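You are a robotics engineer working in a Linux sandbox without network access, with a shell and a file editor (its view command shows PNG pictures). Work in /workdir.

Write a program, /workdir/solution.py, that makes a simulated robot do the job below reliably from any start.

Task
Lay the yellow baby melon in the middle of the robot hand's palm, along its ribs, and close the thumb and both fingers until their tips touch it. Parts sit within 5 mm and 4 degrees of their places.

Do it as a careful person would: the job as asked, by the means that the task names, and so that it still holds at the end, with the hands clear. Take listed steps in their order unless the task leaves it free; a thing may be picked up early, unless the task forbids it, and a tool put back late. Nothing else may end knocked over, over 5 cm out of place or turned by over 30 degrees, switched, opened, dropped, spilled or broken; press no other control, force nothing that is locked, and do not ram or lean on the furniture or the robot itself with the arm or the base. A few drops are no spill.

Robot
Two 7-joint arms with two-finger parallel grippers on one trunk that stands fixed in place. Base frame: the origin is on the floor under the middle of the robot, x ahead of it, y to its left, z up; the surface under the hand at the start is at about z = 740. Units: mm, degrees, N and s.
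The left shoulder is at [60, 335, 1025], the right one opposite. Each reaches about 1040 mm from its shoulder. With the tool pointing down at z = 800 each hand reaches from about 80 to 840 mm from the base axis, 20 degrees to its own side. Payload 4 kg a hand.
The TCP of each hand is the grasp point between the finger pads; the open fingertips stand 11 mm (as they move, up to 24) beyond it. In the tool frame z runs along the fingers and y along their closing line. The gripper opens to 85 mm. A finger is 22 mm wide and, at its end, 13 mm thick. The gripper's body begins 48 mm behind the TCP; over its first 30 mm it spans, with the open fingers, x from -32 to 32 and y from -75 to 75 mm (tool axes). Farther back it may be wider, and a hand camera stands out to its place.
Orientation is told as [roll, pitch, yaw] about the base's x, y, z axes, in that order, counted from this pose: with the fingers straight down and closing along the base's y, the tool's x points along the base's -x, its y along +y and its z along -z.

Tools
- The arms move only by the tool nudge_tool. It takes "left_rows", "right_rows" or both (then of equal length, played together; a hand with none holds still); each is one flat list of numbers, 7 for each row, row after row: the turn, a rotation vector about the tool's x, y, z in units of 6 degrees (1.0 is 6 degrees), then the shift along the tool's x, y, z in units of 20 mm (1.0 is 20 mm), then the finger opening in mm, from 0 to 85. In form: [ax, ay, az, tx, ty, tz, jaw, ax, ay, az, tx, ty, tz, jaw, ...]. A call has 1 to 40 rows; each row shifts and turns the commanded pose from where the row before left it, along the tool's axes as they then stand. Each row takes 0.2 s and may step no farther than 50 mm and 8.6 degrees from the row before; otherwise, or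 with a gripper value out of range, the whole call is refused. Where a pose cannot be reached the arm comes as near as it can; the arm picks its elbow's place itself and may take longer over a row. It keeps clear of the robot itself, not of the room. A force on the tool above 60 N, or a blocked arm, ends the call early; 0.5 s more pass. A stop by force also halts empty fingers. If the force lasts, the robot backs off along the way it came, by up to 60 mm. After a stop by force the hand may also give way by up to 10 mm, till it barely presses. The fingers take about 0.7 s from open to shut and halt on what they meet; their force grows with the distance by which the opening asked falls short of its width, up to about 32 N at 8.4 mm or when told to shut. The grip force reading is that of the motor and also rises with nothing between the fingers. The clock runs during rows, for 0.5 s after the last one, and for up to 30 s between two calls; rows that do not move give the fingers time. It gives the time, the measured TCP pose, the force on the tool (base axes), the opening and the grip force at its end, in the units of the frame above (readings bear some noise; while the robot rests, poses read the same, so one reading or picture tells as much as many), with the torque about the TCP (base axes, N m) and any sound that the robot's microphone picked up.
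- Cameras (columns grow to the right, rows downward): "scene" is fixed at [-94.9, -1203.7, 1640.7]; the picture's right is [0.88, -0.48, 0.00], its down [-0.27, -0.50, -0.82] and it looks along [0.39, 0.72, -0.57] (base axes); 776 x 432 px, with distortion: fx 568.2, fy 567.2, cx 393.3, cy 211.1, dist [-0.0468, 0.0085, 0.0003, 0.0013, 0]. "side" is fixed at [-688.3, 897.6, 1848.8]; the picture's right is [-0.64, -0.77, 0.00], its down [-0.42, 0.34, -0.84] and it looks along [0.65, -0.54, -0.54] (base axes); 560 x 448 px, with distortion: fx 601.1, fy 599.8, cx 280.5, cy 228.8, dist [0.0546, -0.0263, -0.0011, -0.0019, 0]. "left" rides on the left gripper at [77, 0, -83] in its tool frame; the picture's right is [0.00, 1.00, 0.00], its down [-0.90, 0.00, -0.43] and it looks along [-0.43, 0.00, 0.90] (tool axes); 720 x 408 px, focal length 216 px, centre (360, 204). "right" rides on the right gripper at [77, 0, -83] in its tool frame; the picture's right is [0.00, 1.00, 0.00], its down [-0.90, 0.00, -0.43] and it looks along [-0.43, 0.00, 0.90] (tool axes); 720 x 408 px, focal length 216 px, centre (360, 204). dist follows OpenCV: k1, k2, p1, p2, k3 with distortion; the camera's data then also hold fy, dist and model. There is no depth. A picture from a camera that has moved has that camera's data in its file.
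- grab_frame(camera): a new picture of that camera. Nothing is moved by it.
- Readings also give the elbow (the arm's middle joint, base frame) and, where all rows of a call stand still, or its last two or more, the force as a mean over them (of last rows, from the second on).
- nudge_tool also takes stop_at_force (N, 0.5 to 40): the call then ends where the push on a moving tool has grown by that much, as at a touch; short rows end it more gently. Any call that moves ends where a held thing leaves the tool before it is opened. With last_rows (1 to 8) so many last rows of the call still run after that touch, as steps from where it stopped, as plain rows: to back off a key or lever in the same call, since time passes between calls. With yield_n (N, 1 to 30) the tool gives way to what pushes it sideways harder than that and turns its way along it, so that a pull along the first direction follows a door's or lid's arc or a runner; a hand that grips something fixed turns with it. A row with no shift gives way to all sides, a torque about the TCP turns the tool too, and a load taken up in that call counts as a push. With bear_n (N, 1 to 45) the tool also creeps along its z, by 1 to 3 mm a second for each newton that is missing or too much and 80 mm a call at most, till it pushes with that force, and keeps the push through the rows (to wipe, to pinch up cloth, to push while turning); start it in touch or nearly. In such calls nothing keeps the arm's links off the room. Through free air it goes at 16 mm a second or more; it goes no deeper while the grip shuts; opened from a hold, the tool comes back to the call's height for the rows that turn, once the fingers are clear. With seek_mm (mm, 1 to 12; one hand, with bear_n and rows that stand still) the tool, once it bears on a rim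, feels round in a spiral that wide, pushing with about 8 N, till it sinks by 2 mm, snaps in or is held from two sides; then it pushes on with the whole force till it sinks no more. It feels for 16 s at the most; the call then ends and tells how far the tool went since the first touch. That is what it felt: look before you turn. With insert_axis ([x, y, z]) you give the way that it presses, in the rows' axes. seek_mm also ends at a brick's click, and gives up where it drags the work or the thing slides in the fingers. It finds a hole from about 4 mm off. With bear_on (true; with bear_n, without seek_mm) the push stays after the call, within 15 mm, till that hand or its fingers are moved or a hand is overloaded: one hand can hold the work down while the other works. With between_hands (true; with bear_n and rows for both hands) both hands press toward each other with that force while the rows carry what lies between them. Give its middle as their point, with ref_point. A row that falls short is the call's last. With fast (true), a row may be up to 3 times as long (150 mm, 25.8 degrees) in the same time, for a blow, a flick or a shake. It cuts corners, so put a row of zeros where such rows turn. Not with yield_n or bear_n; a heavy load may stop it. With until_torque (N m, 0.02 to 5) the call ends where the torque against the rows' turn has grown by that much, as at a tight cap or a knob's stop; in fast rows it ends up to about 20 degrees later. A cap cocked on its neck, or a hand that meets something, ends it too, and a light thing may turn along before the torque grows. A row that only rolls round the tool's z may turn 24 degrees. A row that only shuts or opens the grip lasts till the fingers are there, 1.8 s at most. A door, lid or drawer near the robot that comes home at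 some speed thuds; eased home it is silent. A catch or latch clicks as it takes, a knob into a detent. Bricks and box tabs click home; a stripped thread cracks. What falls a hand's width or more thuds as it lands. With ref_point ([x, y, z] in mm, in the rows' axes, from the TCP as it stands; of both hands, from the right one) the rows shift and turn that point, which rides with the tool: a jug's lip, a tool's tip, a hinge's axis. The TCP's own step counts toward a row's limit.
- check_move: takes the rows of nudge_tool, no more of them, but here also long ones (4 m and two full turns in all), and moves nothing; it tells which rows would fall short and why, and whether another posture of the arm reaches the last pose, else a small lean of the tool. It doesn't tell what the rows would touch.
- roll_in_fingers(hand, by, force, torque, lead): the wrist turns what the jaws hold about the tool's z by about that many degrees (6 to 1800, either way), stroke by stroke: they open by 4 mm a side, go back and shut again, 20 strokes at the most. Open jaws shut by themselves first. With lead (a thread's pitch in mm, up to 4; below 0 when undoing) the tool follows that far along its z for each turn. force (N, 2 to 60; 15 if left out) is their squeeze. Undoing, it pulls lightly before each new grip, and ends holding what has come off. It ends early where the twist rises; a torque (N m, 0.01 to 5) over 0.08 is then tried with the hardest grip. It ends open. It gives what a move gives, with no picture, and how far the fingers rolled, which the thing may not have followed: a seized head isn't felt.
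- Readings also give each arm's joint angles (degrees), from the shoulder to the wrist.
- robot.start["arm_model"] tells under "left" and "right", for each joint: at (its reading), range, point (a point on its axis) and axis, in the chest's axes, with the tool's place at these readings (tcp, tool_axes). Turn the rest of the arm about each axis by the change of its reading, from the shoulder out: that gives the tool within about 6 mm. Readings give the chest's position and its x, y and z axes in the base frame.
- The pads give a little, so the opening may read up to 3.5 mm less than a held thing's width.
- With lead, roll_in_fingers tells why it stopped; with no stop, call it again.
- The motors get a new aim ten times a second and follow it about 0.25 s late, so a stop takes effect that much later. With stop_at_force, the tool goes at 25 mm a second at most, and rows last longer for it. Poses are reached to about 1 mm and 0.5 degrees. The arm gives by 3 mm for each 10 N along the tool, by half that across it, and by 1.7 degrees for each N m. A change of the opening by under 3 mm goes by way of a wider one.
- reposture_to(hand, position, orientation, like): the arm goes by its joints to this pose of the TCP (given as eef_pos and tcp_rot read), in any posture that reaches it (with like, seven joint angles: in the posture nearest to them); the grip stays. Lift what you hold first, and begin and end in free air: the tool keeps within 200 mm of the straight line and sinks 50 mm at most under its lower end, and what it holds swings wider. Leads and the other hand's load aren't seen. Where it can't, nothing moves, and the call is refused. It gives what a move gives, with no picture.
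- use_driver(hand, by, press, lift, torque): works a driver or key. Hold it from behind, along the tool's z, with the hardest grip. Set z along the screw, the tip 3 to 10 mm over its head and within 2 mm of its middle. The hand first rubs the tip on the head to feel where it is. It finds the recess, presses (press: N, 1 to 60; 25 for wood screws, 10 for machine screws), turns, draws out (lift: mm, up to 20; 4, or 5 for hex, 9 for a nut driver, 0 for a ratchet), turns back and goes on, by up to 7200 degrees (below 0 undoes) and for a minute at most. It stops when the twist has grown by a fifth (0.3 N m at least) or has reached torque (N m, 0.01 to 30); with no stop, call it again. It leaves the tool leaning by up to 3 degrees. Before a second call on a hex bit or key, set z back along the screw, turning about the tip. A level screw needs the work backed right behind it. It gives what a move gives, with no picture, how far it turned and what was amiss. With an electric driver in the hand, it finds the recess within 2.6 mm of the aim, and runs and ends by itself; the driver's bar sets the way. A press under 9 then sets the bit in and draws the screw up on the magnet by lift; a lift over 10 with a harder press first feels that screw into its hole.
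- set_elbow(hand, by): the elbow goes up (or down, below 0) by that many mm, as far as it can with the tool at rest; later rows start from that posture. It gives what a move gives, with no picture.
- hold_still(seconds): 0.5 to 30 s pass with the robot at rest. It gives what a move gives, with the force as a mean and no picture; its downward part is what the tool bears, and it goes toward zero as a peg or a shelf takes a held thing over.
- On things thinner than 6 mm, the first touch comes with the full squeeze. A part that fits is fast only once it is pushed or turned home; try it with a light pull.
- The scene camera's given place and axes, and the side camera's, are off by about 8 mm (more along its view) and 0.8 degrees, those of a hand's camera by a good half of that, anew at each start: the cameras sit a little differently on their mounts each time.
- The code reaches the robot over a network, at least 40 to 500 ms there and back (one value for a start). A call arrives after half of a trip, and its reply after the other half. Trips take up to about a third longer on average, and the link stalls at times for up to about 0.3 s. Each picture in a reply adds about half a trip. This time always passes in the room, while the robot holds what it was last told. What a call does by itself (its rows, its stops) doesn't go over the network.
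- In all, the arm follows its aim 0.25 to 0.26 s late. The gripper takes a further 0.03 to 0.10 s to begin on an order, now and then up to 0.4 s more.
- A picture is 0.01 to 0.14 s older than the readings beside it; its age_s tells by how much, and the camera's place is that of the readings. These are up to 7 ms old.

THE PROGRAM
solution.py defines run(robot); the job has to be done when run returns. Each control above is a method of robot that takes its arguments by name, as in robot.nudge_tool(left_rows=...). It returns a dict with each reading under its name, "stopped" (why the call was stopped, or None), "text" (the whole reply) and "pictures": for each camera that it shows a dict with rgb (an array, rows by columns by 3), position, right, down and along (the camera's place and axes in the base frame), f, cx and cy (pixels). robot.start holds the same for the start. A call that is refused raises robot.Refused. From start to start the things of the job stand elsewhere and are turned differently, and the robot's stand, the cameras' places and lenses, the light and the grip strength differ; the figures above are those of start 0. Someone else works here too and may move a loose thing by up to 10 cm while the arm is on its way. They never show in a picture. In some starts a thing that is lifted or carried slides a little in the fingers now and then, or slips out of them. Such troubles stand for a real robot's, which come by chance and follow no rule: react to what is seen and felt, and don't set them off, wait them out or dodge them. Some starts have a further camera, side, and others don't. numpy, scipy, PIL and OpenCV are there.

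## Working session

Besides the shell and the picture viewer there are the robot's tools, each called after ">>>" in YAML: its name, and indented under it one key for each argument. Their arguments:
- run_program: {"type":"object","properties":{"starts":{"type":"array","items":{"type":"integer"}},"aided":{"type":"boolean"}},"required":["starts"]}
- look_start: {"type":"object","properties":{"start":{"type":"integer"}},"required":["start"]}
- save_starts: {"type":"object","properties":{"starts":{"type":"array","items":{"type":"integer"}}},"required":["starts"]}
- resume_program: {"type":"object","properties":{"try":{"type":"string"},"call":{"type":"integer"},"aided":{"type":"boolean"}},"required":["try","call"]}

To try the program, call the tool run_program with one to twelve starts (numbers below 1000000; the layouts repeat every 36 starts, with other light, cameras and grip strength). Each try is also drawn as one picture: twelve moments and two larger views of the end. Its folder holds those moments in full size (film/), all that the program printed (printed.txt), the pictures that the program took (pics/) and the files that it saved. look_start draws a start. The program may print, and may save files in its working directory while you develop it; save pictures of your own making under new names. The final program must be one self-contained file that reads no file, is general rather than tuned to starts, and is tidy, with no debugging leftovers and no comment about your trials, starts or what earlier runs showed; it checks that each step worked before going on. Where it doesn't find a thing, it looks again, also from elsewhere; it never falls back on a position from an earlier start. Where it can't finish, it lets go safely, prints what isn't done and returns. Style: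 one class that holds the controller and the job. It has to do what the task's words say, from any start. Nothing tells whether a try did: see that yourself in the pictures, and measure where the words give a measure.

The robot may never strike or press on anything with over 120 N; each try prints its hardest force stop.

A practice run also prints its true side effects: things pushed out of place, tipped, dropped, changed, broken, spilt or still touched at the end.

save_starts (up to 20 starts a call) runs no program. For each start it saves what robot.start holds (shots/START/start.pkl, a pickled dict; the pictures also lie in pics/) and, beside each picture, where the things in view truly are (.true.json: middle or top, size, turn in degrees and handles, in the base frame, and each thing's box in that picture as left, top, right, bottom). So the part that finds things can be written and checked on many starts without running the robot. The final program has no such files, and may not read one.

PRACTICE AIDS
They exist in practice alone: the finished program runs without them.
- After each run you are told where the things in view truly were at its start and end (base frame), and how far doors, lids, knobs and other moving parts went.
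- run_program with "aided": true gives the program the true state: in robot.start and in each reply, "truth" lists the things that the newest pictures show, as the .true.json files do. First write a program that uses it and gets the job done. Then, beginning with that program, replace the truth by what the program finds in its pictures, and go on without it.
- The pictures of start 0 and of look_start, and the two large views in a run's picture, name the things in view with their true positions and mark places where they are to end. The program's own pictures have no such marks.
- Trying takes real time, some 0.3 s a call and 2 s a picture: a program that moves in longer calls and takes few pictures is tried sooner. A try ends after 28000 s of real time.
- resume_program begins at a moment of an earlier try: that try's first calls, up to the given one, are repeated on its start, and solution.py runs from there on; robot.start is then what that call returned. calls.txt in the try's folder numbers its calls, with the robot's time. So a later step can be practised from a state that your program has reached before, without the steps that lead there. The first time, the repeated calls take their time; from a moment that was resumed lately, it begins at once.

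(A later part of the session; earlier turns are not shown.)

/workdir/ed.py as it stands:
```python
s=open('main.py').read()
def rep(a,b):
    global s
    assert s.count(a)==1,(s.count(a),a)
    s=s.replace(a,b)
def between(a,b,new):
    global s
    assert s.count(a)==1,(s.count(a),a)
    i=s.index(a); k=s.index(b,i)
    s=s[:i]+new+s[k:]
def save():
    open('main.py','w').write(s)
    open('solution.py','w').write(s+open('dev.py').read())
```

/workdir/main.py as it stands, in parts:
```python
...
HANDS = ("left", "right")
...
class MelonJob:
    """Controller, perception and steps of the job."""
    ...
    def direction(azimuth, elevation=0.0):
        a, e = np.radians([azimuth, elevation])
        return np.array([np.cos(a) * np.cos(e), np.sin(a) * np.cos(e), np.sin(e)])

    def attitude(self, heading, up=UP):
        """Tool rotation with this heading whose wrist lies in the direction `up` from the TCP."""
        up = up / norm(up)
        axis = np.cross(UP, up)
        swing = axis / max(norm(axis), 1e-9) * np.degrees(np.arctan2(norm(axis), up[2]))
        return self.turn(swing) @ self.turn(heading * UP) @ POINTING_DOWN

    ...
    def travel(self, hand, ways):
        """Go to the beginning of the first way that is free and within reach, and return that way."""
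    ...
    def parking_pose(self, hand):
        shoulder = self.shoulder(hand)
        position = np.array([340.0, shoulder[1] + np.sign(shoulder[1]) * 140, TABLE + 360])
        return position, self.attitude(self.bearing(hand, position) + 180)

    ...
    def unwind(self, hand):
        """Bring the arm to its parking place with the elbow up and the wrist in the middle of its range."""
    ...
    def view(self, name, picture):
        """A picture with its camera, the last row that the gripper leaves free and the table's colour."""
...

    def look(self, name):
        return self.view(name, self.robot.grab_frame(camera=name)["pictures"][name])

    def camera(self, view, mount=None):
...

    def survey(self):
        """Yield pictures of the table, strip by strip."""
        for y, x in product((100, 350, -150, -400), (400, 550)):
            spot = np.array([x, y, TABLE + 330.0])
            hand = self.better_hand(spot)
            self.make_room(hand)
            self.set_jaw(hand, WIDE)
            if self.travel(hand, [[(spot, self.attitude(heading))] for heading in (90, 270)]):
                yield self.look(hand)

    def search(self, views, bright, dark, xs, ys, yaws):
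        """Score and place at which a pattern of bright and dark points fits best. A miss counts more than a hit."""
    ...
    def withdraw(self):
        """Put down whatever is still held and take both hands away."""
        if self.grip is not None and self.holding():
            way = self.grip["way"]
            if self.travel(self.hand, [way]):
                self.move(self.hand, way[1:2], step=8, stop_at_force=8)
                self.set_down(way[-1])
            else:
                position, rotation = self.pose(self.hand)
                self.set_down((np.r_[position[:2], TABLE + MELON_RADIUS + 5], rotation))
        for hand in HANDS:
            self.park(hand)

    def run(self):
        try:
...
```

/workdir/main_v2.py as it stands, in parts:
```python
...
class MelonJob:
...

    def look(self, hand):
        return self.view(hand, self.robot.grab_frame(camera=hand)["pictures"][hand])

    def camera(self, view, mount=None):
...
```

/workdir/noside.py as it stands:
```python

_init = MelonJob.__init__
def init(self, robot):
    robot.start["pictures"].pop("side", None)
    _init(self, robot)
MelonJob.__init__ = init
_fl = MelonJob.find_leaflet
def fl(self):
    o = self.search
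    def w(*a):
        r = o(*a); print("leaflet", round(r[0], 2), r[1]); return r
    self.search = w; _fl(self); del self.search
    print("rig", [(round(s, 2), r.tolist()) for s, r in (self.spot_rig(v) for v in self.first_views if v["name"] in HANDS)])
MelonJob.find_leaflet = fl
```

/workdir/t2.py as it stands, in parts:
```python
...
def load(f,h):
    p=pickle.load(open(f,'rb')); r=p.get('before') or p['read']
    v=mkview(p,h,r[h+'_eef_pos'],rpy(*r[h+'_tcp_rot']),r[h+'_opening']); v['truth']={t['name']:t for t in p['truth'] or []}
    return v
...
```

>>> run_program:
  starts: [78,81,82,87,97,90,83,106,105,85,91,96]
  aided: true

```text
start 78: the program ran to its end; ended at 305 s after 158 calls; force stops 0; side effects: none; picture: runs/016_start78/film.png
truly, at the start (base frame, mm): baby melon middle [390.0, -74.0, 767.0], turned 74.0 degrees; robot back finger middle [487.0, -300.0, 826.0], turned to -0.0 degrees (shut 0.0, open 96.0); robot front finger middle [452.0, -300.0, 826.0], turned to -0.0 degrees (shut 0.0, open 96.0); robot thumb middle [470.0, -140.0, 826.0], turned to -0.0 degrees (shut 0.0, open 96.0); melon rest middle [440.0, 30.0, 744.0], turned -90.0 degrees; leaflet middle [726.0, -384.0, 873.0], turned -75.0 degrees
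truly, at the end (base frame, mm): baby melon middle [469.0, -221.0, 851.0], turned 0.0 degrees; robot front finger middle [452.0, -262.0, 851.0], turned to 80.3 degrees (shut 0.0, open 96.0); robot back finger middle [487.0, -261.0, 851.0], turned to 80.7 degrees (shut 0.0, open 96.0); robot thumb middle [470.0, -179.0, 851.0], turned to 81.4 degrees (shut 0.0, open 96.0)
truly, parts that move: robot back finger turns from 0 (shut) to 96 (open) degrees: -0 at the start, -0 to 80.9 on the way, 80.7 at the end; robot front finger turns from 0 (shut) to 96 (open) degrees: -0 at the start, -0 to 80.5 on the way, 80.3 at the end; robot thumb turns from 0 (shut) to 96 (open) degrees: -0 at the start, -0 to 81.4 on the way, 81.4 at the end
leaflet 1.12 [ 735. -375.  740.  -78.]
rig [(np.float64(0.17), [470.0, -230.0, 740.0, 0.0]), (np.float64(0.13), [470.0, -240.0, 740.0, 0.0]), (np.float64(0.23), [470.0, -220.0, 740.0, 0.0]), (np.float64(0.1), [450.0, -250.0, 740.0, 140.0])]
The melon lies in the palm, and the thumb and both fingers touch it.
t 305.1 calls 158 pics 25

start 81: the program ran to its end; ended at 298 s after 157 calls; force stops 0; side effects: none; picture: runs/016_start81/film.png
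truly, at the start (base frame, mm): baby melon middle [556.0, 148.0, 767.0], turned 44.0 degrees; robot front finger middle [453.0, -150.0, 826.0], turned to -0.0 degrees (shut 0.0, open 96.0); robot back finger middle [488.0, -150.0, 826.0], turned to -0.0 degrees (shut 0.0, open 96.0); robot thumb middle [470.0, 10.0, 826.0], turned to -0.0 degrees (shut 0.0, open 96.0); melon rest middle [440.0, 180.0, 744.0], turned -90.0 degrees
truly, at the end (base frame, mm): baby melon middle [471.0, -71.0, 851.0], turned 0.0 degrees
truly, parts that move: robot front finger turns from 0 (shut) to 96 (open) degrees: -0 at the start, -0 to 80.5 on the way, 80.4 at the end; robot back finger turns from 0 (shut) to 96 (open) degrees: -0 at the start, -0 to 80.5 on the way, 80.2 at the end; robot thumb turns from 0 (shut) to 96 (open) degrees: -0 at the start, -0 to 81.6 on the way, 81.4 at the end
leaflet 0.34 [ 855. -255.  740.  -84.]
rig [(np.float64(0.4), [470.0, -70.0, 740.0, 0.0]), (np.float64(0.28), [470.0, -70.0, 740.0, 0.0]), (np.float64(0.17), [470.0, -50.0, 740.0, 0.0]), (np.float64(0.12), [470.0, -70.0, 740.0, 0.0])]
The melon lies in the palm, and the thumb and both fingers touch it.
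t 298.0 calls 157 pics 24

start 82: the program ran to its end; ended at 272 s after 131 calls; force stops 0; side effects: none; picture: runs/016_start82/film.png
truly, at the start (base frame, mm): baby melon middle [584.0, 88.0, 767.0], turned -9.0 degrees; robot back finger middle [487.0, -150.0, 826.0], turned to -0.0 degrees (shut 0.0, open 96.0); robot front finger middle [452.0, -150.0, 826.0], turned to -0.0 degrees (shut 0.0, open 96.0); melon rest middle [440.0, 180.0, 744.0], turned -90.0 degrees; robot thumb middle [470.0, 10.0, 826.0], turned to -0.0 degrees (shut 0.0, open 96.0); leaflet middle [776.0, -337.0, 873.0], turned -97.0 degrees
truly, at the end (base frame, mm): baby melon middle [469.0, -71.0, 851.0], turned 0.0 degrees
truly, parts that move: robot back finger turns from 0 (shut) to 96 (open) degrees: -0 at the start, -0 to 80.7 on the way, 80.6 at the end; robot front finger turns from 0 (shut) to 96 (open) degrees: -0 at the start, -0 to 79.9 on the way, 79.9 at the end; robot thumb turns from 0 (shut) to 96 (open) degrees: -0 at the start, -0 to 81.7 on the way, 81.4 at the end
leaflet 1.5 [ 765. -330.  740.  -96.]
rig [(np.float64(0.34), [470.0, -70.0, 740.0, 0.0]), (np.float64(0.25), [470.0, -80.0, 740.0, 0.0]), (np.float64(0.23), [460.0, -70.0, 740.0, 0.0]), (np.float64(0.1), [480.0, -80.0, 740.0, 0.0])]
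The melon lies in the palm, and the thumb and both fingers touch it.
t 271.8 calls 131 pics 17

start 87: the program ran to its end; ended at 331 s after 158 calls; force stops 0; side effects: none; picture: runs/016_start87/film.png
truly, at the start (base frame, mm): baby melon middle [306.0, 176.0, 767.0], turned -17.0 degrees; robot back finger middle [437.0, -200.0, 826.0], turned to -0.0 degrees (shut 0.0, open 96.0); robot front finger middle [402.0, -200.0, 826.0], turned to -0.0 degrees (shut 0.0, open 96.0); robot thumb middle [420.0, -40.0, 826.0], turned to -0.0 degrees (shut 0.0, open 96.0); melon rest middle [390.0, 130.0, 744.0], turned -90.0 degrees; leaflet middle [802.0, -343.0, 873.0], turned -89.0 degrees
truly, at the end (base frame, mm): baby melon middle [419.0, -120.0, 850.0], turned -180.0 degrees; robot front finger middle [402.0, -161.0, 851.0], turned to 80.6 degrees (shut 0.0, open 96.0); robot back finger middle [437.0, -161.0, 851.0], turned to 80.9 degrees (shut 0.0, open 96.0)
truly, parts that move: robot back finger turns from 0 (shut) to 96 (open) degrees: -0 at the start, -0 to 81.1 on the way, 80.9 at the end; robot front finger turns from 0 (shut) to 96 (open) degrees: -0 at the start, -0 to 80.7 on the way, 80.6 at the end; robot thumb turns from 0 (shut) to 96 (open) degrees: -0 at the start, -0 to 80.9 on the way, 80.7 at the end
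leaflet 1.38 [ 795. -345.  740.  -90.]
rig [(np.float64(0.35), [420.0, -110.0, 740.0, 0.0]), (np.float64(0.13), [410.0, -130.0, 740.0, 0.0]), (np.float64(0.15), [420.0, -130.0, 740.0, 0.0]), (np.float64(0.08), [680.0, -70.0, 740.0, -120.0])]
The melon lies in the palm, and the thumb and both fingers touch it.
t 331.0 calls 158 pics 24

start 97: the program ran to its end; ended at 301 s after 157 calls; force stops 0; side effects: none; picture: runs/016_start97/film.png
truly, at the start (base frame, mm): baby melon middle [335.0, 67.0, 767.0], turned -68.0 degrees; robot back finger middle [437.0, -200.0, 826.0], turned to -0.0 degrees (shut 0.0, open 96.0); robot front finger middle [402.0, -200.0, 826.0], turned to -0.0 degrees (shut 0.0, open 96.0); robot thumb middle [420.0, -40.0, 826.0], turned to -0.0 degrees (shut 0.0, open 96.0); melon rest middle [390.0, 130.0, 744.0], turned -90.0 degrees; leaflet middle [715.0, -301.0, 873.0], turned -93.0 degrees
truly, at the end (base frame, mm): baby melon middle [421.0, -121.0, 850.0], turned -180.0 degrees; robot front finger middle [402.0, -161.0, 851.0], turned to 80.7 degrees (shut 0.0, open 96.0); robot back finger middle [437.0, -162.0, 851.0], turned to 80.4 degrees (shut 0.0, open 96.0)
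truly, parts that move: robot back finger turns from 0 (shut) to 96 (open) degrees: -0 at the start, -0 to 80.6 on the way, 80.4 at the end; robot front finger turns from 0 (shut) to 96 (open) degrees: -0 at the start, -0 to 80.9 on the way, 80.7 at the end; robot thumb turns from 0 (shut) to 96 (open) degrees: -0 at the start, -0 to 81.3 on the way, 81.1 at the end
leaflet 0.68 [ 720. -300.  740.  -96.]
rig [(np.float64(0.39), [420.0, -120.0, 740.0, 0.0]), (np.float64(0.15), [420.0, -110.0, 740.0, 0.0]), (np.float64(0.16), [430.0, -120.0, 740.0, 0.0]), (np.float64(0.07), [630.0, -50.0, 740.0, -160.0])]
The melon lies in the palm, and the thumb and both fingers touch it.
t 300.5 calls 157 pics 24

start 90: the program ran to its end; ended at 266 s after 134 calls; force stops 0; side effects: none; picture: runs/016_start90/film.png
truly, at the start (base frame, mm): baby melon middle [336.0, 135.0, 767.0], turned -95.0 degrees; robot back finger middle [437.0, -100.0, 826.0], turned to -0.0 degrees (shut 0.0, open 96.0); robot front finger middle [402.0, -100.0, 826.0], turned to -0.0 degrees (shut 0.0, open 96.0); robot thumb middle [420.0, 60.0, 826.0], turned to -0.0 degrees (shut 0.0, open 96.0); melon rest middle [390.0, 230.0, 744.0], turned -90.0 degrees; leaflet middle [749.0, -284.0, 873.0], turned -108.0 degrees
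truly, at the end (base frame, mm): baby melon middle [420.0, -21.0, 851.0], turned -180.0 degrees; melon rest middle [390.0, 230.0, 744.0], turned -90.0 degrees
truly, parts that move: robot back finger turns from 0 (shut) to 96 (open) degrees: -0 at the start, -0 to 80.8 on the way, 80.6 at the end; robot front finger turns from 0 (shut) to 96 (open) degrees: -0 at the start, -0 to 80.9 on the way, 80.7 at the end; robot thumb turns from 0 (shut) to 96 (open) degrees: -0 at the start, -0 to 81.2 on the way, 80.9 at the end
leaflet 0.62 [ 750. -270.  740. -114.]
rig [(np.float64(0.45), [420.0, -20.0, 740.0, 0.0]), (np.float64(0.26), [420.0, -20.0, 740.0, 0.0]), (np.float64(0.09), [420.0, -30.0, 740.0, 0.0]), (np.float64(0.1), [420.0, -20.0, 740.0, 0.0])]
The melon lies in the palm, and the thumb and both fingers touch it.
t 266.2 calls 134 pics 17

start 83: the program ran to its end; ended at 295 s after 163 calls; force stops 0; side effects: none; picture: runs/016_start83/film.png
truly, at the start (base frame, mm): baby melon middle [514.0, 126.0, 767.0], turned 65.0 degrees; robot back finger middle [437.0, -150.0, 826.0], turned to -0.0 degrees (shut 0.0, open 96.0); robot front finger middle [402.0, -150.0, 826.0], turned to -0.0 degrees (shut 0.0, open 96.0); robot thumb middle [420.0, 10.0, 826.0], turned to -0.0 degrees (shut 0.0, open 96.0); melon rest middle [390.0, 180.0, 744.0], turned -90.0 degrees; leaflet middle [770.0, -334.0, 873.0], turned -104.0 degrees
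truly, at the end (base frame, mm): baby melon middle [419.0, -69.0, 851.0], turned 0.0 degrees; robot front finger middle [402.0, -111.0, 851.0], turned to 81.3 degrees (shut 0.0, open 96.0)
truly, parts that move: robot back finger turns from 0 (shut) to 96 (open) degrees: -0 at the start, -0 to 82 on the way, 81.7 at the end; robot front finger turns from 0 (shut) to 96 (open) degrees: -0 at the start, -0 to 81.5 on the way, 81.3 at the end; robot thumb turns from 0 (shut) to 96 (open) degrees: -0 at the start, -0 to 80.4 on the way, 80.1 at the end
leaflet 0.4 [ 810. -180.  740. -132.]
rig [(np.float64(0.47), [420.0, -60.0, 740.0, 0.0]), (np.float64(0.25), [420.0, -70.0, 740.0, 0.0]), (np.float64(0.18), [430.0, -70.0, 740.0, 0.0]), (np.float64(0.08), [380.0, -80.0, 740.0, -40.0])]
The melon lies in the palm, and the thumb and both fingers touch it.
t 295.4 calls 163 pics 25

start 106: the program ran to its end; ended at 281 s after 127 calls; force stops 0; side effects: none; picture: runs/016_start106/film.png
truly, at the start (base frame, mm): baby melon middle [629.0, 39.0, 767.0], turned -128.0 degrees; robot back finger middle [487.0, -200.0, 826.0], turned to -0.0 degrees (shut 0.0, open 96.0); robot front finger middle [452.0, -200.0, 826.0], turned to -0.0 degrees (shut 0.0, open 96.0); robot thumb middle [470.0, -40.0, 826.0], turned to -0.0 degrees (shut 0.0, open 96.0); melon rest middle [440.0, 130.0, 744.0], turned -90.0 degrees; leaflet middle [726.0, -297.0, 873.0], turned -72.0 degrees
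truly, at the end (base frame, mm): baby melon middle [470.0, -121.0, 851.0], turned -179.0 degrees; robot front finger middle [452.0, -162.0, 851.0], turned to 80.1 degrees (shut 0.0, open 96.0); robot back finger middle [487.0, -162.0, 851.0], turned to 80.3 degrees (shut 0.0, open 96.0)
truly, parts that move: robot back finger turns from 0 (shut) to 96 (open) degrees: -0 at the start, -0 to 80.5 on the way, 80.3 at the end; robot front finger turns from 0 (shut) to 96 (open) degrees: -0 at the start, -0 to 80.2 on the way, 80.1 at the end; robot thumb turns from 0 (shut) to 96 (open) degrees: -0 at the start, -0 to 81.6 on the way, 81.4 at the end
leaflet 1.44 [ 735. -285.  740.  -72.]
rig [(np.float64(0.38), [470.0, -110.0, 740.0, 0.0]), (np.float64(0.32), [480.0, -120.0, 740.0, 0.0]), (np.float64(0.18), [470.0, -120.0, 740.0, 0.0]), (np.float64(0.09), [650.0, -160.0, 740.0, -170.0])]
The melon lies in the palm, and the thumb and both fingers touch it.
t 280.9 calls 127 pics 17

start 105: the program ran to its end; ended at 320 s after 157 calls; force stops 0; side effects: none; picture: runs/016_start105/film.png
truly, at the start (base frame, mm): baby melon middle [501.0, 95.0, 767.0], turned -56.0 degrees; robot back finger middle [388.0, -250.0, 826.0], turned to -0.0 degrees (shut 0.0, open 96.0); robot front finger middle [353.0, -250.0, 826.0], turned to -0.0 degrees (shut 0.0, open 96.0); leaflet middle [620.0, -469.0, 873.0], turned -103.0 degrees; robot thumb middle [370.0, -90.0, 826.0], turned to -0.0 degrees (shut 0.0, open 96.0); melon rest middle [340.0, 80.0, 744.0], turned -90.0 degrees
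truly, at the end (base frame, mm): baby melon middle [371.0, -169.0, 850.0], turned 0.0 degrees; robot front finger middle [353.0, -211.0, 851.0], turned to 81.6 degrees (shut 0.0, open 96.0); robot back finger middle [388.0, -211.0, 851.0], turned to 81.1 degrees (shut 0.0, open 96.0); leaflet middle [620.0, -469.0, 873.0], turned -103.0 degrees; robot thumb middle [370.0, -129.0, 851.0], turned to 80.8 degrees (shut 0.0, open 96.0)
truly, parts that move: robot back finger turns from 0 (shut) to 96 (open) degrees: -0 at the start, -0 to 81.3 on the way, 81.1 at the end; robot front finger turns from 0 (shut) to 96 (open) degrees: -0 at the start, -0 to 81.7 on the way, 81.6 at the end; robot thumb turns from 0 (shut) to 96 (open) degrees: -0 at the start, -0 to 81 on the way, 80.8 at the end
leaflet 1.59 [ 630. -465.  740. -102.]
rig [(np.float64(0.26), [370.0, -170.0, 740.0, 0.0]), (np.float64(0.14), [370.0, -180.0, 740.0, 0.0]), (np.float64(0.13), [370.0, -170.0, 740.0, 0.0]), (np.float64(0.08), [730.0, 30.0, 740.0, -120.0])]
The melon lies in the palm, and the thumb and both fingers touch it.
t 319.8 calls 157 pics 24

start 85: the program ran to its end; ended at 305 s after 148 calls; force stops 0; side effects: none; picture: runs/016_start85/film.png
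truly, at the start (base frame, mm): baby melon middle [381.0, -76.0, 767.0], turned -179.0 degrees; leaflet middle [636.0, -401.0, 873.0], turned -94.0 degrees; robot thumb middle [370.0, -140.0, 826.0], turned to -0.0 degrees (shut 0.0, open 96.0); robot back finger middle [387.0, -300.0, 826.0], turned to -0.0 degrees (shut 0.0, open 96.0); robot front finger middle [352.0, -300.0, 826.0], turned to -0.0 degrees (shut 0.0, open 96.0); melon rest middle [340.0, 30.0, 744.0], turned -90.0 degrees
truly, at the end (base frame, mm): baby melon middle [370.0, -220.0, 851.0], turned 180.0 degrees; robot front finger middle [352.0, -261.0, 851.0], turned to 80.9 degrees (shut 0.0, open 96.0); robot back finger middle [387.0, -261.0, 851.0], turned to 80.7 degrees (shut 0.0, open 96.0); robot thumb middle [370.0, -179.0, 851.0], turned to 80.7 degrees (shut 0.0, open 96.0); leaflet middle [636.0, -401.0, 873.0], turned -94.0 degrees
truly, parts that move: robot thumb turns from 0 (shut) to 96 (open) degrees: -0 at the start, -0 to 81.1 on the way, 80.7 at the end; robot back finger turns from 0 (shut) to 96 (open) degrees: -0 at the start, -0 to 80.9 on the way, 80.7 at the end; robot front finger turns from 0 (shut) to 96 (open) degrees: -0 at the start, -0 to 81 on the way, 80.9 at the end
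leaflet 1.27 [ 645. -405.  740.  -96.]
rig [(np.float64(0.22), [360.0, -210.0, 740.0, 0.0]), (np.float64(0.26), [370.0, -230.0, 740.0, 0.0]), (np.float64(0.17), [380.0, -220.0, 740.0, 0.0]), (np.float64(0.07), [300.0, 20.0, 740.0, 90.0])]
The melon lies in the palm, and the thumb and both fingers touch it.
t 304.8 calls 148 pics 22

start 91: the program ran to its end; ended at 325 s after 135 calls; force stops 0; side effects: none; picture: runs/016_start91/film.png
truly, at the start (base frame, mm): baby melon middle [332.0, 119.0, 767.0], turned -2.0 degrees; robot back finger middle [388.0, -100.0, 826.0], turned to -0.0 degrees (shut 0.0, open 96.0); robot front finger middle [353.0, -100.0, 826.0], turned to -0.0 degrees (shut 0.0, open 96.0); robot thumb middle [370.0, 60.0, 826.0], turned to -0.0 degrees (shut 0.0, open 96.0); melon rest middle [340.0, 230.0, 744.0], turned -90.0 degrees; leaflet middle [617.0, -357.0, 873.0], turned -93.0 degrees
truly, at the end (base frame, mm): baby melon middle [369.0, -20.0, 851.0], turned 1.0 degrees; leaflet middle [617.0, -357.0, 873.0], turned -93.0 degrees; melon rest middle [340.0, 230.0, 744.0], turned -90.0 degrees
truly, parts that move: robot back finger turns from 0 (shut) to 96 (open) degrees: -0 at the start, -0 to 81.3 on the way, 81 at the end; robot front finger turns from 0 (shut) to 96 (open) degrees: -0 at the start, -0 to 80.4 on the way, 80.2 at the end; robot thumb turns from 0 (shut) to 96 (open) degrees: -0 at the start, -0 to 81.2 on the way, 81 at the end
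leaflet 1.39 [ 630. -360.  740.  -96.]
rig [(np.float64(0.33), [380.0, -20.0, 740.0, 0.0]), (np.float64(0.12), [370.0, -30.0, 740.0, -170.0]), (np.float64(0.12), [370.0, -30.0, 740.0, 0.0]), (np.float64(0.08), [370.0, -40.0, 740.0, 0.0])]
The melon lies in the palm, and the thumb and both fingers touch it.
t 325.0 calls 135 pics 17

start 96: the program ran to its end; ended at 318 s after 154 calls; force stops 0; side effects: none; picture: runs/016_start96/film.png
truly, at the start (base frame, mm): baby melon middle [468.0, 21.0, 766.0], turned 84.0 degrees; robot thumb middle [370.0, -40.0, 826.0], turned to -0.0 degrees (shut 0.0, open 96.0); robot back finger middle [387.0, -200.0, 826.0], turned to -0.0 degrees (shut 0.0, open 96.0); robot front finger middle [352.0, -200.0, 826.0], turned to -0.0 degrees (shut 0.0, open 96.0); melon rest middle [316.0, 45.0, 744.0], turned -87.0 degrees; leaflet middle [607.0, -377.0, 873.0], turned -83.0 degrees
truly, at the end (base frame, mm): baby melon middle [370.0, -119.0, 850.0], turned 180.0 degrees; leaflet middle [607.0, -377.0, 873.0], turned -83.0 degrees; robot front finger middle [352.0, -161.0, 851.0], turned to 81.4 degrees (shut 0.0, open 96.0); robot back finger middle [387.0, -161.0, 851.0], turned to 81.3 degrees (shut 0.0, open 96.0)
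truly, parts that move: robot thumb turns from 0 (shut) to 96 (open) degrees: -0 at the start, -0 to 80.8 on the way, 80.6 at the end; robot back finger turns from 0 (shut) to 96 (open) degrees: -0 at the start, -0 to 81.5 on the way, 81.3 at the end; robot front finger turns from 0 (shut) to 96 (open) degrees: -0 at the start, -0 to 81.6 on the way, 81.4 at the end
leaflet 1.35 [ 615. -375.  740.  -84.]
rig [(np.float64(0.33), [370.0, -120.0, 740.0, 0.0]), (np.float64(0.16), [370.0, -120.0, 740.0, 170.0]), (np.float64(0.14), [370.0, -110.0, 740.0, 0.0]), (np.float64(0.07), [750.0, 70.0, 740.0, -140.0])]
The melon lies in the palm, and the thumb and both fingers touch it.
t 318.3 calls 154 pics 22
```

```bash
cd /workdir; cat > sm.py <<'E'
import glob,re,sys
for d in sorted(glob.glob(f'runs/{sys.argv[1]}_start*')):
    L=open(d+'/log.txt').read().splitlines(); out=[]; last=None; seen=False; ev=[]
    for l in L:
        m=re.search(r'\(\[([-\d., ]+)\], ([-\d.]+), (\d+), \[([-\d., ]+)\]\)$',l)
        if m: last=m.group(4); pos=m.group(1)+' '+m.group(2)
        if l.startswith('close_digit') or l.startswith('withdraw'):
            if seen: out.append(last)
            seen=True
        if l.startswith('measure_melon'):
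            k=re.findall(r'array\(\[([^\]]+)\]\), ([-\d.]+)?',l)
            ev.append('M(%s y%s)'%(re.sub(r'\s+','',k[1][0]),k[0][1]) if len(k)>1 else 'M-')
        elif l.startswith('fit_rig'): ev.append('R')
        elif l.startswith('pick -> False'): ev.append('nopick')
        elif l.startswith('shove'): ev.append('shove')
        elif 'left the tool' in l: ev.append('SLIP')
        elif 'REFUSED' in l: ev.append('REFUSED')
        elif 'would fall' in l: ev.append('x')
    print(d[5:],' '.join(ev)); print('      ',' | '.join(out))
E
python sm.py 016
```

```text
016_start105 R M(130.9,264.8,25.5 y-56.2) nopick M(143.5,204.6,25.4 y100.8) M(2.2,0.5,109.5 y0.1) M(2.3,0.5,109.6 y-0.2)
       81.0, -0.0, -0.0 | 80.8, 81.7, -0.0 | 80.6, 81.6, 81.3 | 80.8, 81.6, 81.1
016_start106 R M(160.1,158.3,25. y51.6) M(0.4,-0.6,109.4 y0.4) M(0.2,-1.5,109. y0.5)
       81.6, -0.0, -0.0 | 81.4, 80.2, -0.0 | 81.2, 80.2, 80.5 | 81.4, 80.1, 80.3
016_start78 R M(-79.,146.5,25.5 y-106.0) nopick M(-136.9,110.4,24.9 y32.2) M(-0.1,0.1,109.1 y-0.5) M(-0.1,-0.4,108.8 y-0.2)
       81.4, -0.0, -0.0 | 81.2, 80.5, -0.0 | 81.1, 80.5, 80.9 | 81.4, 80.3, 80.7
016_start81 R M(86.7,218.3,25. y43.9) nopick M(66.4,162.7,25. y-138.0) M(1.3,-1.1,109. y-0.6) M(1.1,-0.8,108.8 y-180.0)
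       81.6, -0.0, -0.0 | 81.3, 80.5, -0.0 | 81.0, 80.5, 80.5 | 81.4, 80.4, 80.2
016_start82 R M(115.6,157.7,25.6 y171.8) M(-0.5,-1.1,109.3 y-0.1) M(-0.4,-0.9,109.2 y-179.5)
       81.7, -0.0, -0.0 | 81.5, 79.9, -0.0 | 81.3, 79.9, 80.7 | 81.4, 79.9, 80.6
016_start83 R M(93.6,196.5,24.9 y64.5) SLIP M(76.,151.1,24.9 y-129.4) M(0.1,0.9,108.8 y179.3) M(0.,1.1,108.8 y179.5)
       80.4, -0.0, -0.0 | 80.0, 81.5, -0.0 | 79.8, 81.5, 81.9 | 80.1, 81.3, 81.7
016_start85 R M(10.6,144.1,25.5 y0.6) SLIP M(63.8,142.9,25.7 y0.2) M(0.,0.,110. y179.7) M(-0.,0.1,109.9 y-0.3)
       81.1, -0.0, -0.0 | 80.8, 81.0, -0.0 | 80.6, 81.0, 80.9 | 80.7, 80.9, 80.7
016_start87 R M(-111.5,297.1,24.6 y163.8) nopick M(-138.8,394.2,24.8 y117.6) M(-0.3,-0.2,109.6 y-178.8) M(-0.3,-0.5,109.4 y-178.4)
       80.9, -0.0, -0.0 | 80.8, 80.7, -0.0 | 80.5, 80.7, 81.1 | 80.7, 80.6, 80.9
016_start90 R M(-83.7,154.8,25.2 y85.7) M(0.6,-0.,109.4 y-0.6) M(0.5,-0.8,109. y-0.5)
       81.1, -0.0, -0.0 | 80.9, 80.9, -0.0 | 80.7, 80.8, 80.8 | 80.9, 80.7, 80.6
016_start91 R M(-37.9,138.5,24.9 y-2.1) M(-1.1,-0.,109.5 y0.9) M(-1.7,0.7,107.8 y-0.2)
       81.2, -0.0, -0.0 | 81.0, 80.4, -0.0 | 80.7, 80.4, 81.3 | 81.0, 80.2, 81.0
016_start96 R M(98.8,141.3,25.3 y84.2) SLIP M(46.9,116.8,25.1 y-94.5) M(0.1,0.7,109.4 y0.6) M(0.1,0.8,109.2 y-0.8)
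       80.8, -0.0, -0.0 | 80.4, 81.6, -0.0 | 80.4, 81.6, 81.5 | 80.6, 81.4, 81.3
016_start97 R M(-84.5,187.5,25.6 y112.6) nopick M(-98.8,130.6,25.8 y-81.6) M(1.1,-0.8,109.5 y-0.3) M(1.1,-0.6,109.3 y0.5)
       81.3, -0.0, -0.0 | 81.2, 80.8, -0.0 | 80.9, 80.8, 80.6 | 81.1, 80.7, 80.4
```

```bash
cd /workdir; python - <<'E'
import pickle,numpy as np,cv2
rows=[]
for s in (83,81):
    rows.append(np.hstack([cv2.resize(cv2.imread(f'runs/016_start{s}/pics/000_{c}.png'),(520,292)) for c in ('scene','left','right')]))
    P=[pickle.load(open(f'runs/016_start{s}/p0{i}.pkl','rb')) for i in (1,2,3)]
    P.sort(key=lambda p:['scene','left','right'].index(p['cam']))
    rows.append(np.hstack([cv2.resize(p['rgb'][...,::-1],(520,292)) for p in P]))
cv2.imwrite('v/a.png',np.vstack(rows))
E
```

```text
(no output)
```

View /workdir/v/a.png

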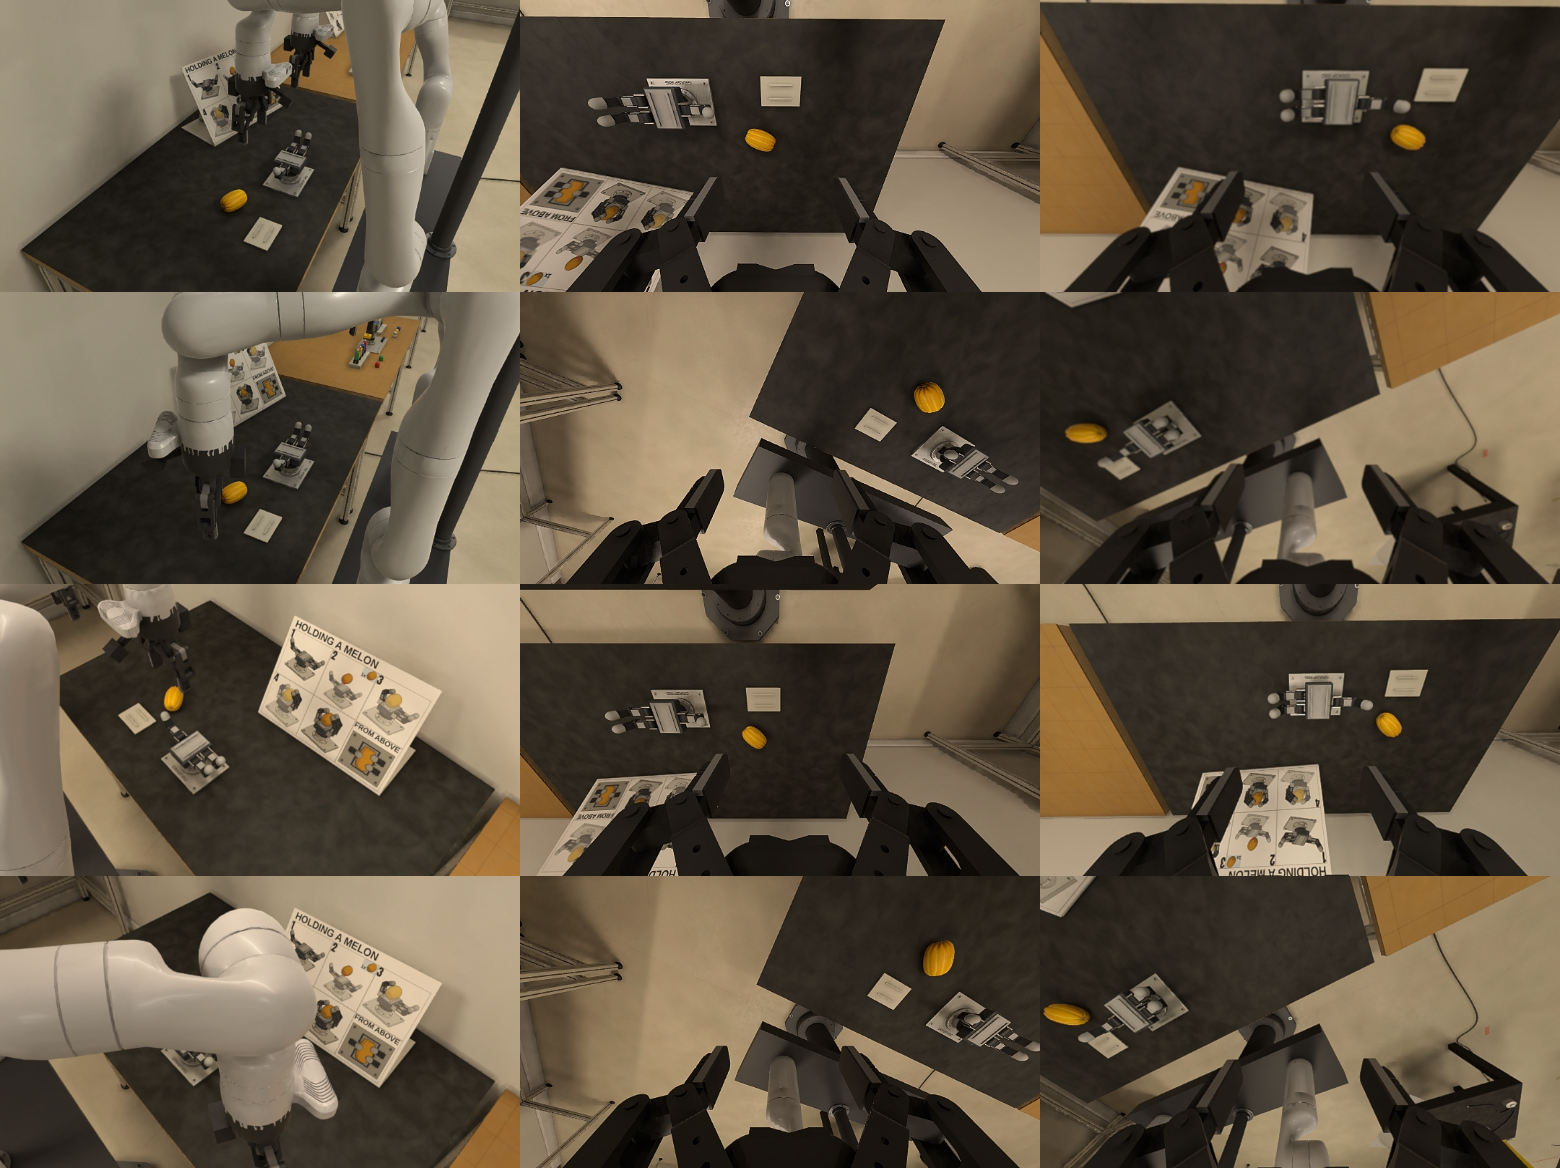

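```bash
cd /workdir; python - <<'E'
from ed import *
rep('''            for hand in HANDS:
                self.unwind(hand)
            self.first_views += [self.look(name) for name in self.robot.start["pictures"]]
''','''            for hand in HANDS:
                self.unwind(hand)
                self.overview(hand)
''')
rep('''    def look(self, name):
        return self.view(name, self.robot.grab_frame(camera=name)["pictures"][name])
''','''    def look(self, hand):
        return self.view(hand, self.robot.grab_frame(camera=hand)["pictures"][hand])
''')
rep('''    def survey(self):''','''    def overview(self, hand):
        """Add a picture across the whole table, taken from the parking place, to the first ones."""
        position, rotation = self.parking_pose(hand)
        azimuths = -np.sign(position[1]) * np.array([30, 45, 15])
        ways = [[(position, self.attitude(azimuth + 180, self.direction(azimuth + 180, elevation)))]
                for elevation, azimuth in product((40, 55), azimuths)]
        if self.travel(hand, ways):
            self.first_views.append(self.look(hand))
            self.travel(hand, [[(position, rotation)]])

    def survey(self):''')
save()
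E
cat > noside2.py <<'E'

def fr(self): raise RuntimeError("test over")
MelonJob.find_rig = fr
E
cat main.py dev.py noside.py noside2.py > solution.py
```

```text
(no output)
```

>>> run_program:
  starts: [83,81,97,90,82,87]
  aided: true

```text
start 83: the program ran to its end; ended at 31 s after 14 calls; force stops 0; side effects: none; picture: runs/017_start83/film.png
truly, at the start (base frame, mm): baby melon middle [514.0, 126.0, 767.0], turned 65.0 degrees; robot back finger middle [437.0, -150.0, 826.0], turned to -0.0 degrees (shut 0.0, open 96.0); robot front finger middle [402.0, -150.0, 826.0], turned to -0.0 degrees (shut 0.0, open 96.0); robot thumb middle [420.0, 10.0, 826.0], turned to -0.0 degrees (shut 0.0, open 96.0); melon rest middle [390.0, 180.0, 744.0], turned -90.0 degrees; leaflet middle [770.0, -334.0, 873.0], turned -104.0 degrees
truly, at the end (base frame, mm): baby melon middle [514.0, 126.0, 767.0], turned 65.0 degrees; robot front finger middle [402.0, -150.0, 826.0], turned to -0.0 degrees (shut 0.0, open 96.0); robot back finger middle [437.0, -150.0, 826.0], turned to -0.0 degrees (shut 0.0, open 96.0)
truly, parts that move: robot back finger turns from 0 (shut) to 96 (open) degrees: -0 at the start, -0 to -0 on the way, -0 at the end; robot front finger turns from 0 (shut) to 96 (open) degrees: -0 at the start, -0 to -0 on the way, -0 at the end; robot thumb turns from 0 (shut) to 96 (open) degrees: -0 at the start, -0 to -0 on the way, -0 at the end
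leaflet 0.76 [ 765. -345.  740. -102.]
rig [(np.float64(0.47), [420.0, -60.0, 740.0, 0.0]), (np.float64(0.25), [420.0, -70.0, 740.0, 0.0]), (np.float64(0.08), [420.0, -60.0, 740.0, 0.0]), (np.float64(0.13), [420.0, -60.0, 740.0, 0.0])]
Stopped: test over. Not done: lay the melon in the palm, close the thumb, close the front finger, close the back finger.
t 31.0 calls 14 pics 2

start 81: the program ran to its end; ended at 32 s after 14 calls; force stops 0; side effects: none; picture: runs/017_start81/film.png
truly, at the start (base frame, mm): baby melon middle [556.0, 148.0, 767.0], turned 44.0 degrees; robot front finger middle [453.0, -150.0, 826.0], turned to -0.0 degrees (shut 0.0, open 96.0); robot back finger middle [488.0, -150.0, 826.0], turned to -0.0 degrees (shut 0.0, open 96.0); robot thumb middle [470.0, 10.0, 826.0], turned to -0.0 degrees (shut 0.0, open 96.0); melon rest middle [440.0, 180.0, 744.0], turned -90.0 degrees
truly, at the end (base frame, mm): baby melon middle [556.0, 148.0, 767.0], turned 44.0 degrees; robot front finger middle [453.0, -150.0, 826.0], turned to -0.0 degrees (shut 0.0, open 96.0)
truly, parts that move: robot front finger turns from 0 (shut) to 96 (open) degrees: -0 at the start, -0 to -0 on the way, -0 at the end; robot back finger turns from 0 (shut) to 96 (open) degrees: -0 at the start, -0 to -0 on the way, -0 at the end; robot thumb turns from 0 (shut) to 96 (open) degrees: -0 at the start, -0 to -0 on the way, -0 at the end
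leaflet 0.84 [ 840. -255.  740.  -84.]
rig [(np.float64(0.4), [470.0, -70.0, 740.0, 0.0]), (np.float64(0.28), [470.0, -70.0, 740.0, 0.0]), (np.float64(0.17), [470.0, -70.0, 740.0, 0.0]), (np.float64(0.14), [460.0, -70.0, 740.0, 0.0])]
Stopped: test over. Not done: lay the melon in the palm, close the thumb, close the front finger, close the back finger.
t 32.0 calls 14 pics 2

start 97: the program ran to its end; ended at 33 s after 14 calls; force stops 0; side effects: none; picture: runs/017_start97/film.png
truly, at the start (base frame, mm): baby melon middle [335.0, 67.0, 767.0], turned -68.0 degrees; robot back finger middle [437.0, -200.0, 826.0], turned to -0.0 degrees (shut 0.0, open 96.0); robot front finger middle [402.0, -200.0, 826.0], turned to -0.0 degrees (shut 0.0, open 96.0); robot thumb middle [420.0, -40.0, 826.0], turned to -0.0 degrees (shut 0.0, open 96.0); melon rest middle [390.0, 130.0, 744.0], turned -90.0 degrees; leaflet middle [715.0, -301.0, 873.0], turned -93.0 degrees
truly, at the end (base frame, mm): baby melon middle [335.0, 67.0, 767.0], turned -68.0 degrees; robot front finger middle [402.0, -200.0, 826.0], turned to -0.0 degrees (shut 0.0, open 96.0); robot back finger middle [437.0, -200.0, 826.0], turned to -0.0 degrees (shut 0.0, open 96.0)
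truly, parts that move: robot back finger turns from 0 (shut) to 96 (open) degrees: -0 at the start, -0 to -0 on the way, -0 at the end; robot front finger turns from 0 (shut) to 96 (open) degrees: -0 at the start, -0 to -0 on the way, -0 at the end; robot thumb turns from 0 (shut) to 96 (open) degrees: -0 at the start, -0 to -0 on the way, -0 at the end
leaflet 1.41 [ 720. -300.  740.  -96.]
rig [(np.float64(0.39), [420.0, -120.0, 740.0, 0.0]), (np.float64(0.15), [420.0, -110.0, 740.0, 0.0]), (np.float64(0.18), [420.0, -110.0, 740.0, 0.0]), (np.float64(0.16), [420.0, -110.0, 740.0, 0.0])]
Stopped: test over. Not done: lay the melon in the palm, close the thumb, close the front finger, close the back finger.
t 33.0 calls 14 pics 2

start 90: the program ran to its end; ended at 31 s after 14 calls; force stops 0; side effects: none; picture: runs/017_start90/film.png
truly, at the start (base frame, mm): baby melon middle [336.0, 135.0, 767.0], turned -95.0 degrees; robot back finger middle [437.0, -100.0, 826.0], turned to -0.0 degrees (shut 0.0, open 96.0); robot front finger middle [402.0, -100.0, 826.0], turned to -0.0 degrees (shut 0.0, open 96.0); robot thumb middle [420.0, 60.0, 826.0], turned to -0.0 degrees (shut 0.0, open 96.0); melon rest middle [390.0, 230.0, 744.0], turned -90.0 degrees; leaflet middle [749.0, -284.0, 873.0], turned -108.0 degrees
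truly, at the end (base frame, mm): baby melon middle [336.0, 135.0, 767.0], turned -95.0 degrees; melon rest middle [390.0, 230.0, 744.0], turned -90.0 degrees
truly, parts that move: robot back finger turns from 0 (shut) to 96 (open) degrees: -0 at the start, -0 to -0 on the way, -0 at the end; robot front finger turns from 0 (shut) to 96 (open) degrees: -0 at the start, -0 to -0 on the way, -0 at the end; robot thumb turns from 0 (shut) to 96 (open) degrees: -0 at the start, -0 to -0 on the way, -0 at the end
leaflet 1.07 [ 750. -285.  740. -108.]
rig [(np.float64(0.45), [420.0, -20.0, 740.0, 0.0]), (np.float64(0.26), [420.0, -20.0, 740.0, 0.0]), (np.float64(0.26), [420.0, -20.0, 740.0, 0.0]), (np.float64(0.13), [420.0, -30.0, 740.0, 0.0])]
Stopped: test over. Not done: lay the melon in the palm, close the thumb, close the front finger, close the back finger.
t 30.6 calls 14 pics 2

start 82: the program ran to its end; ended at 33 s after 14 calls; force stops 0; side effects: none; picture: runs/017_start82/film.png
truly, at the start (base frame, mm): baby melon middle [584.0, 88.0, 767.0], turned -9.0 degrees; robot back finger middle [487.0, -150.0, 826.0], turned to -0.0 degrees (shut 0.0, open 96.0); robot front finger middle [452.0, -150.0, 826.0], turned to -0.0 degrees (shut 0.0, open 96.0); melon rest middle [440.0, 180.0, 744.0], turned -90.0 degrees; robot thumb middle [470.0, 10.0, 826.0], turned to -0.0 degrees (shut 0.0, open 96.0); leaflet middle [776.0, -337.0, 873.0], turned -97.0 degrees
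truly, at the end (base frame, mm): baby melon middle [584.0, 88.0, 767.0], turned -9.0 degrees; robot front finger middle [452.0, -150.0, 826.0], turned to -0.0 degrees (shut 0.0, open 96.0); robot back finger middle [487.0, -150.0, 826.0], turned to -0.0 degrees (shut 0.0, open 96.0)
truly, parts that move: robot back finger turns from 0 (shut) to 96 (open) degrees: -0 at the start, -0 to -0 on the way, -0 at the end; robot front finger turns from 0 (shut) to 96 (open) degrees: -0 at the start, -0 to -0 on the way, -0 at the end; robot thumb turns from 0 (shut) to 96 (open) degrees: -0 at the start, -0 to -0 on the way, -0 at the end
leaflet 1.37 [ 765. -330.  740.  -96.]
rig [(np.float64(0.34), [470.0, -70.0, 740.0, 0.0]), (np.float64(0.25), [470.0, -80.0, 740.0, 0.0]), (np.float64(0.2), [470.0, -80.0, 740.0, 0.0]), (np.float64(0.19), [470.0, -80.0, 740.0, 0.0])]
Stopped: test over. Not done: lay the melon in the palm, close the thumb, close the front finger, close the back finger.
t 32.5 calls 14 pics 2

start 87: the program ran to its end; ended at 36 s after 14 calls; force stops 0; side effects: none; picture: runs/017_start87/film.png
truly, at the start (base frame, mm): baby melon middle [306.0, 176.0, 767.0], turned -17.0 degrees; robot back finger middle [437.0, -200.0, 826.0], turned to -0.0 degrees (shut 0.0, open 96.0); robot front finger middle [402.0, -200.0, 826.0], turned to -0.0 degrees (shut 0.0, open 96.0); robot thumb middle [420.0, -40.0, 826.0], turned to -0.0 degrees (shut 0.0, open 96.0); melon rest middle [390.0, 130.0, 744.0], turned -90.0 degrees; leaflet middle [802.0, -343.0, 873.0], turned -89.0 degrees
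truly, at the end (base frame, mm): baby melon middle [306.0, 176.0, 767.0], turned -17.0 degrees; robot front finger middle [402.0, -200.0, 826.0], turned to -0.0 degrees (shut 0.0, open 96.0); robot back finger middle [437.0, -200.0, 826.0], turned to -0.0 degrees (shut 0.0, open 96.0)
truly, parts that move: robot back finger turns from 0 (shut) to 96 (open) degrees: -0 at the start, -0 to -0 on the way, -0 at the end; robot front finger turns from 0 (shut) to 96 (open) degrees: -0 at the start, -0 to -0 on the way, -0 at the end; robot thumb turns from 0 (shut) to 96 (open) degrees: -0 at the start, -0 to -0 on the way, -0 at the end
leaflet 1.39 [ 795. -345.  740.  -90.]
rig [(np.float64(0.35), [420.0, -110.0, 740.0, 0.0]), (np.float64(0.13), [410.0, -130.0, 740.0, 0.0]), (np.float64(0.19), [420.0, -120.0, 740.0, 0.0]), (np.float64(0.13), [420.0, -130.0, 740.0, 0.0])]
Stopped: test over. Not done: lay the melon in the palm, close the thumb, close the front finger, close the back finger.
t 36.4 calls 14 pics 2
```

```bash
cd /workdir; cut -c1-170 runs/017_start83/log.txt; python - <<'E'
import pickle,numpy as np,cv2
rows=[]
for s in (83,81):
    P=[pickle.load(open(f'runs/017_start{s}/p0{i}.pkl','rb')) for i in (1,2)]
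    rows.append(np.hstack([cv2.resize(p['rgb'][...,::-1],(520,292)) for p in P]))
cv2.imwrite('v/a.png',np.vstack(rows))
E
```

```text
     1 t 0.9 l 1 [419.9, 177.6, 1101.2] [0.0, -0.1, 0.0] F [0.0, 0.4, 0.4] o 85.2 j [3, 12, -25, 84, 5, 85, 152] e 1438   ([514.0, 126.0, 767.0], 65.0, 1, [-0.0, -0.0, -0
     2 t 9.2 l 0 [340.1, 476.2, 1099.9] [0.2, -0.2, -153.4] F [0.6, 0.4, -0.5] o 85.2 j [-21, 0, 7, 96, 0, 84, 2] e 1446   ([514.0, 126.0, 767.0], 65.0, 1, [-0.0, -0.0, -
     check every row is in reach
     4 t 12.3 l 12 [340.0, 474.1, 1100.7] [-0.4, 49.9, 149.9] F [0.8, 0.7, 0.3] o 85.2 j [5, -9, 72, 120, -42, 75, 113] e 1442   ([514.0, 126.0, 767.0], 65.0, 1, [-0.0, -
     pic 1 ([514.0, 126.0, 767.0], 65.0, 1, [-0.0, -0.0, -0.0])
     check every row is in reach
     7 t 15.6 l 12 [340.7, 475.7, 1099.3] [-0.1, 0.1, -153.7] F [-0.3, -0.3, -0.7] o 85.2 j [-18, 0, 10, 96, 0, 83, 1] e 1447   ([514.0, 126.0, 767.0], 65.0, 1, [-0.0, -0
     8 t 16.6 r 2 [420.3, -148.5, 1100.1] [0.1, -0.2, -0.1] F [-0.2, -0.2, -0.3] o 85.1 j [-4, 16, -41, 82, 11, 86, 143] e 1429   ([514.0, 126.0, 767.0], 65.0, 1, [-0.0, 
     9 t 24.4 r 0 [340.0, -475.1, 1099.9] [-0.1, 0.0, 153.3] F [-0.6, -1.2, 0.4] o 85.1 j [-27, 0, 1, 96, 0, 83, 1] e 1445   ([514.0, 126.0, 767.0], 65.0, 1, [-0.0, -0.0,
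     check every row is in reach
     11 t 27.6 r 12 [340.1, -474.7, 1100.1] [0.1, 49.7, -149.7] F [0.0, 0.4, 0.1] o 85.1 j [-38, -2, 36, 119, -47, 82, 119] e 1446   ([514.0, 126.0, 767.0], 65.0, 1, [-0.
     pic 2 ([514.0, 126.0, 767.0], 65.0, 1, [-0.0, -0.0, -0.0])
     check every row is in reach
     14 t 31.0 r 12 [340.3, -476.1, 1099.9] [-0.1, 0.3, 153.6] F [-0.7, 0.2, -0.3] o 85.1 j [-31, 0, -3, 96, 0, 83, 2] e 1446   ([514.0, 126.0, 767.0], 65.0, 1, [-0.0, -0
withdraw
```

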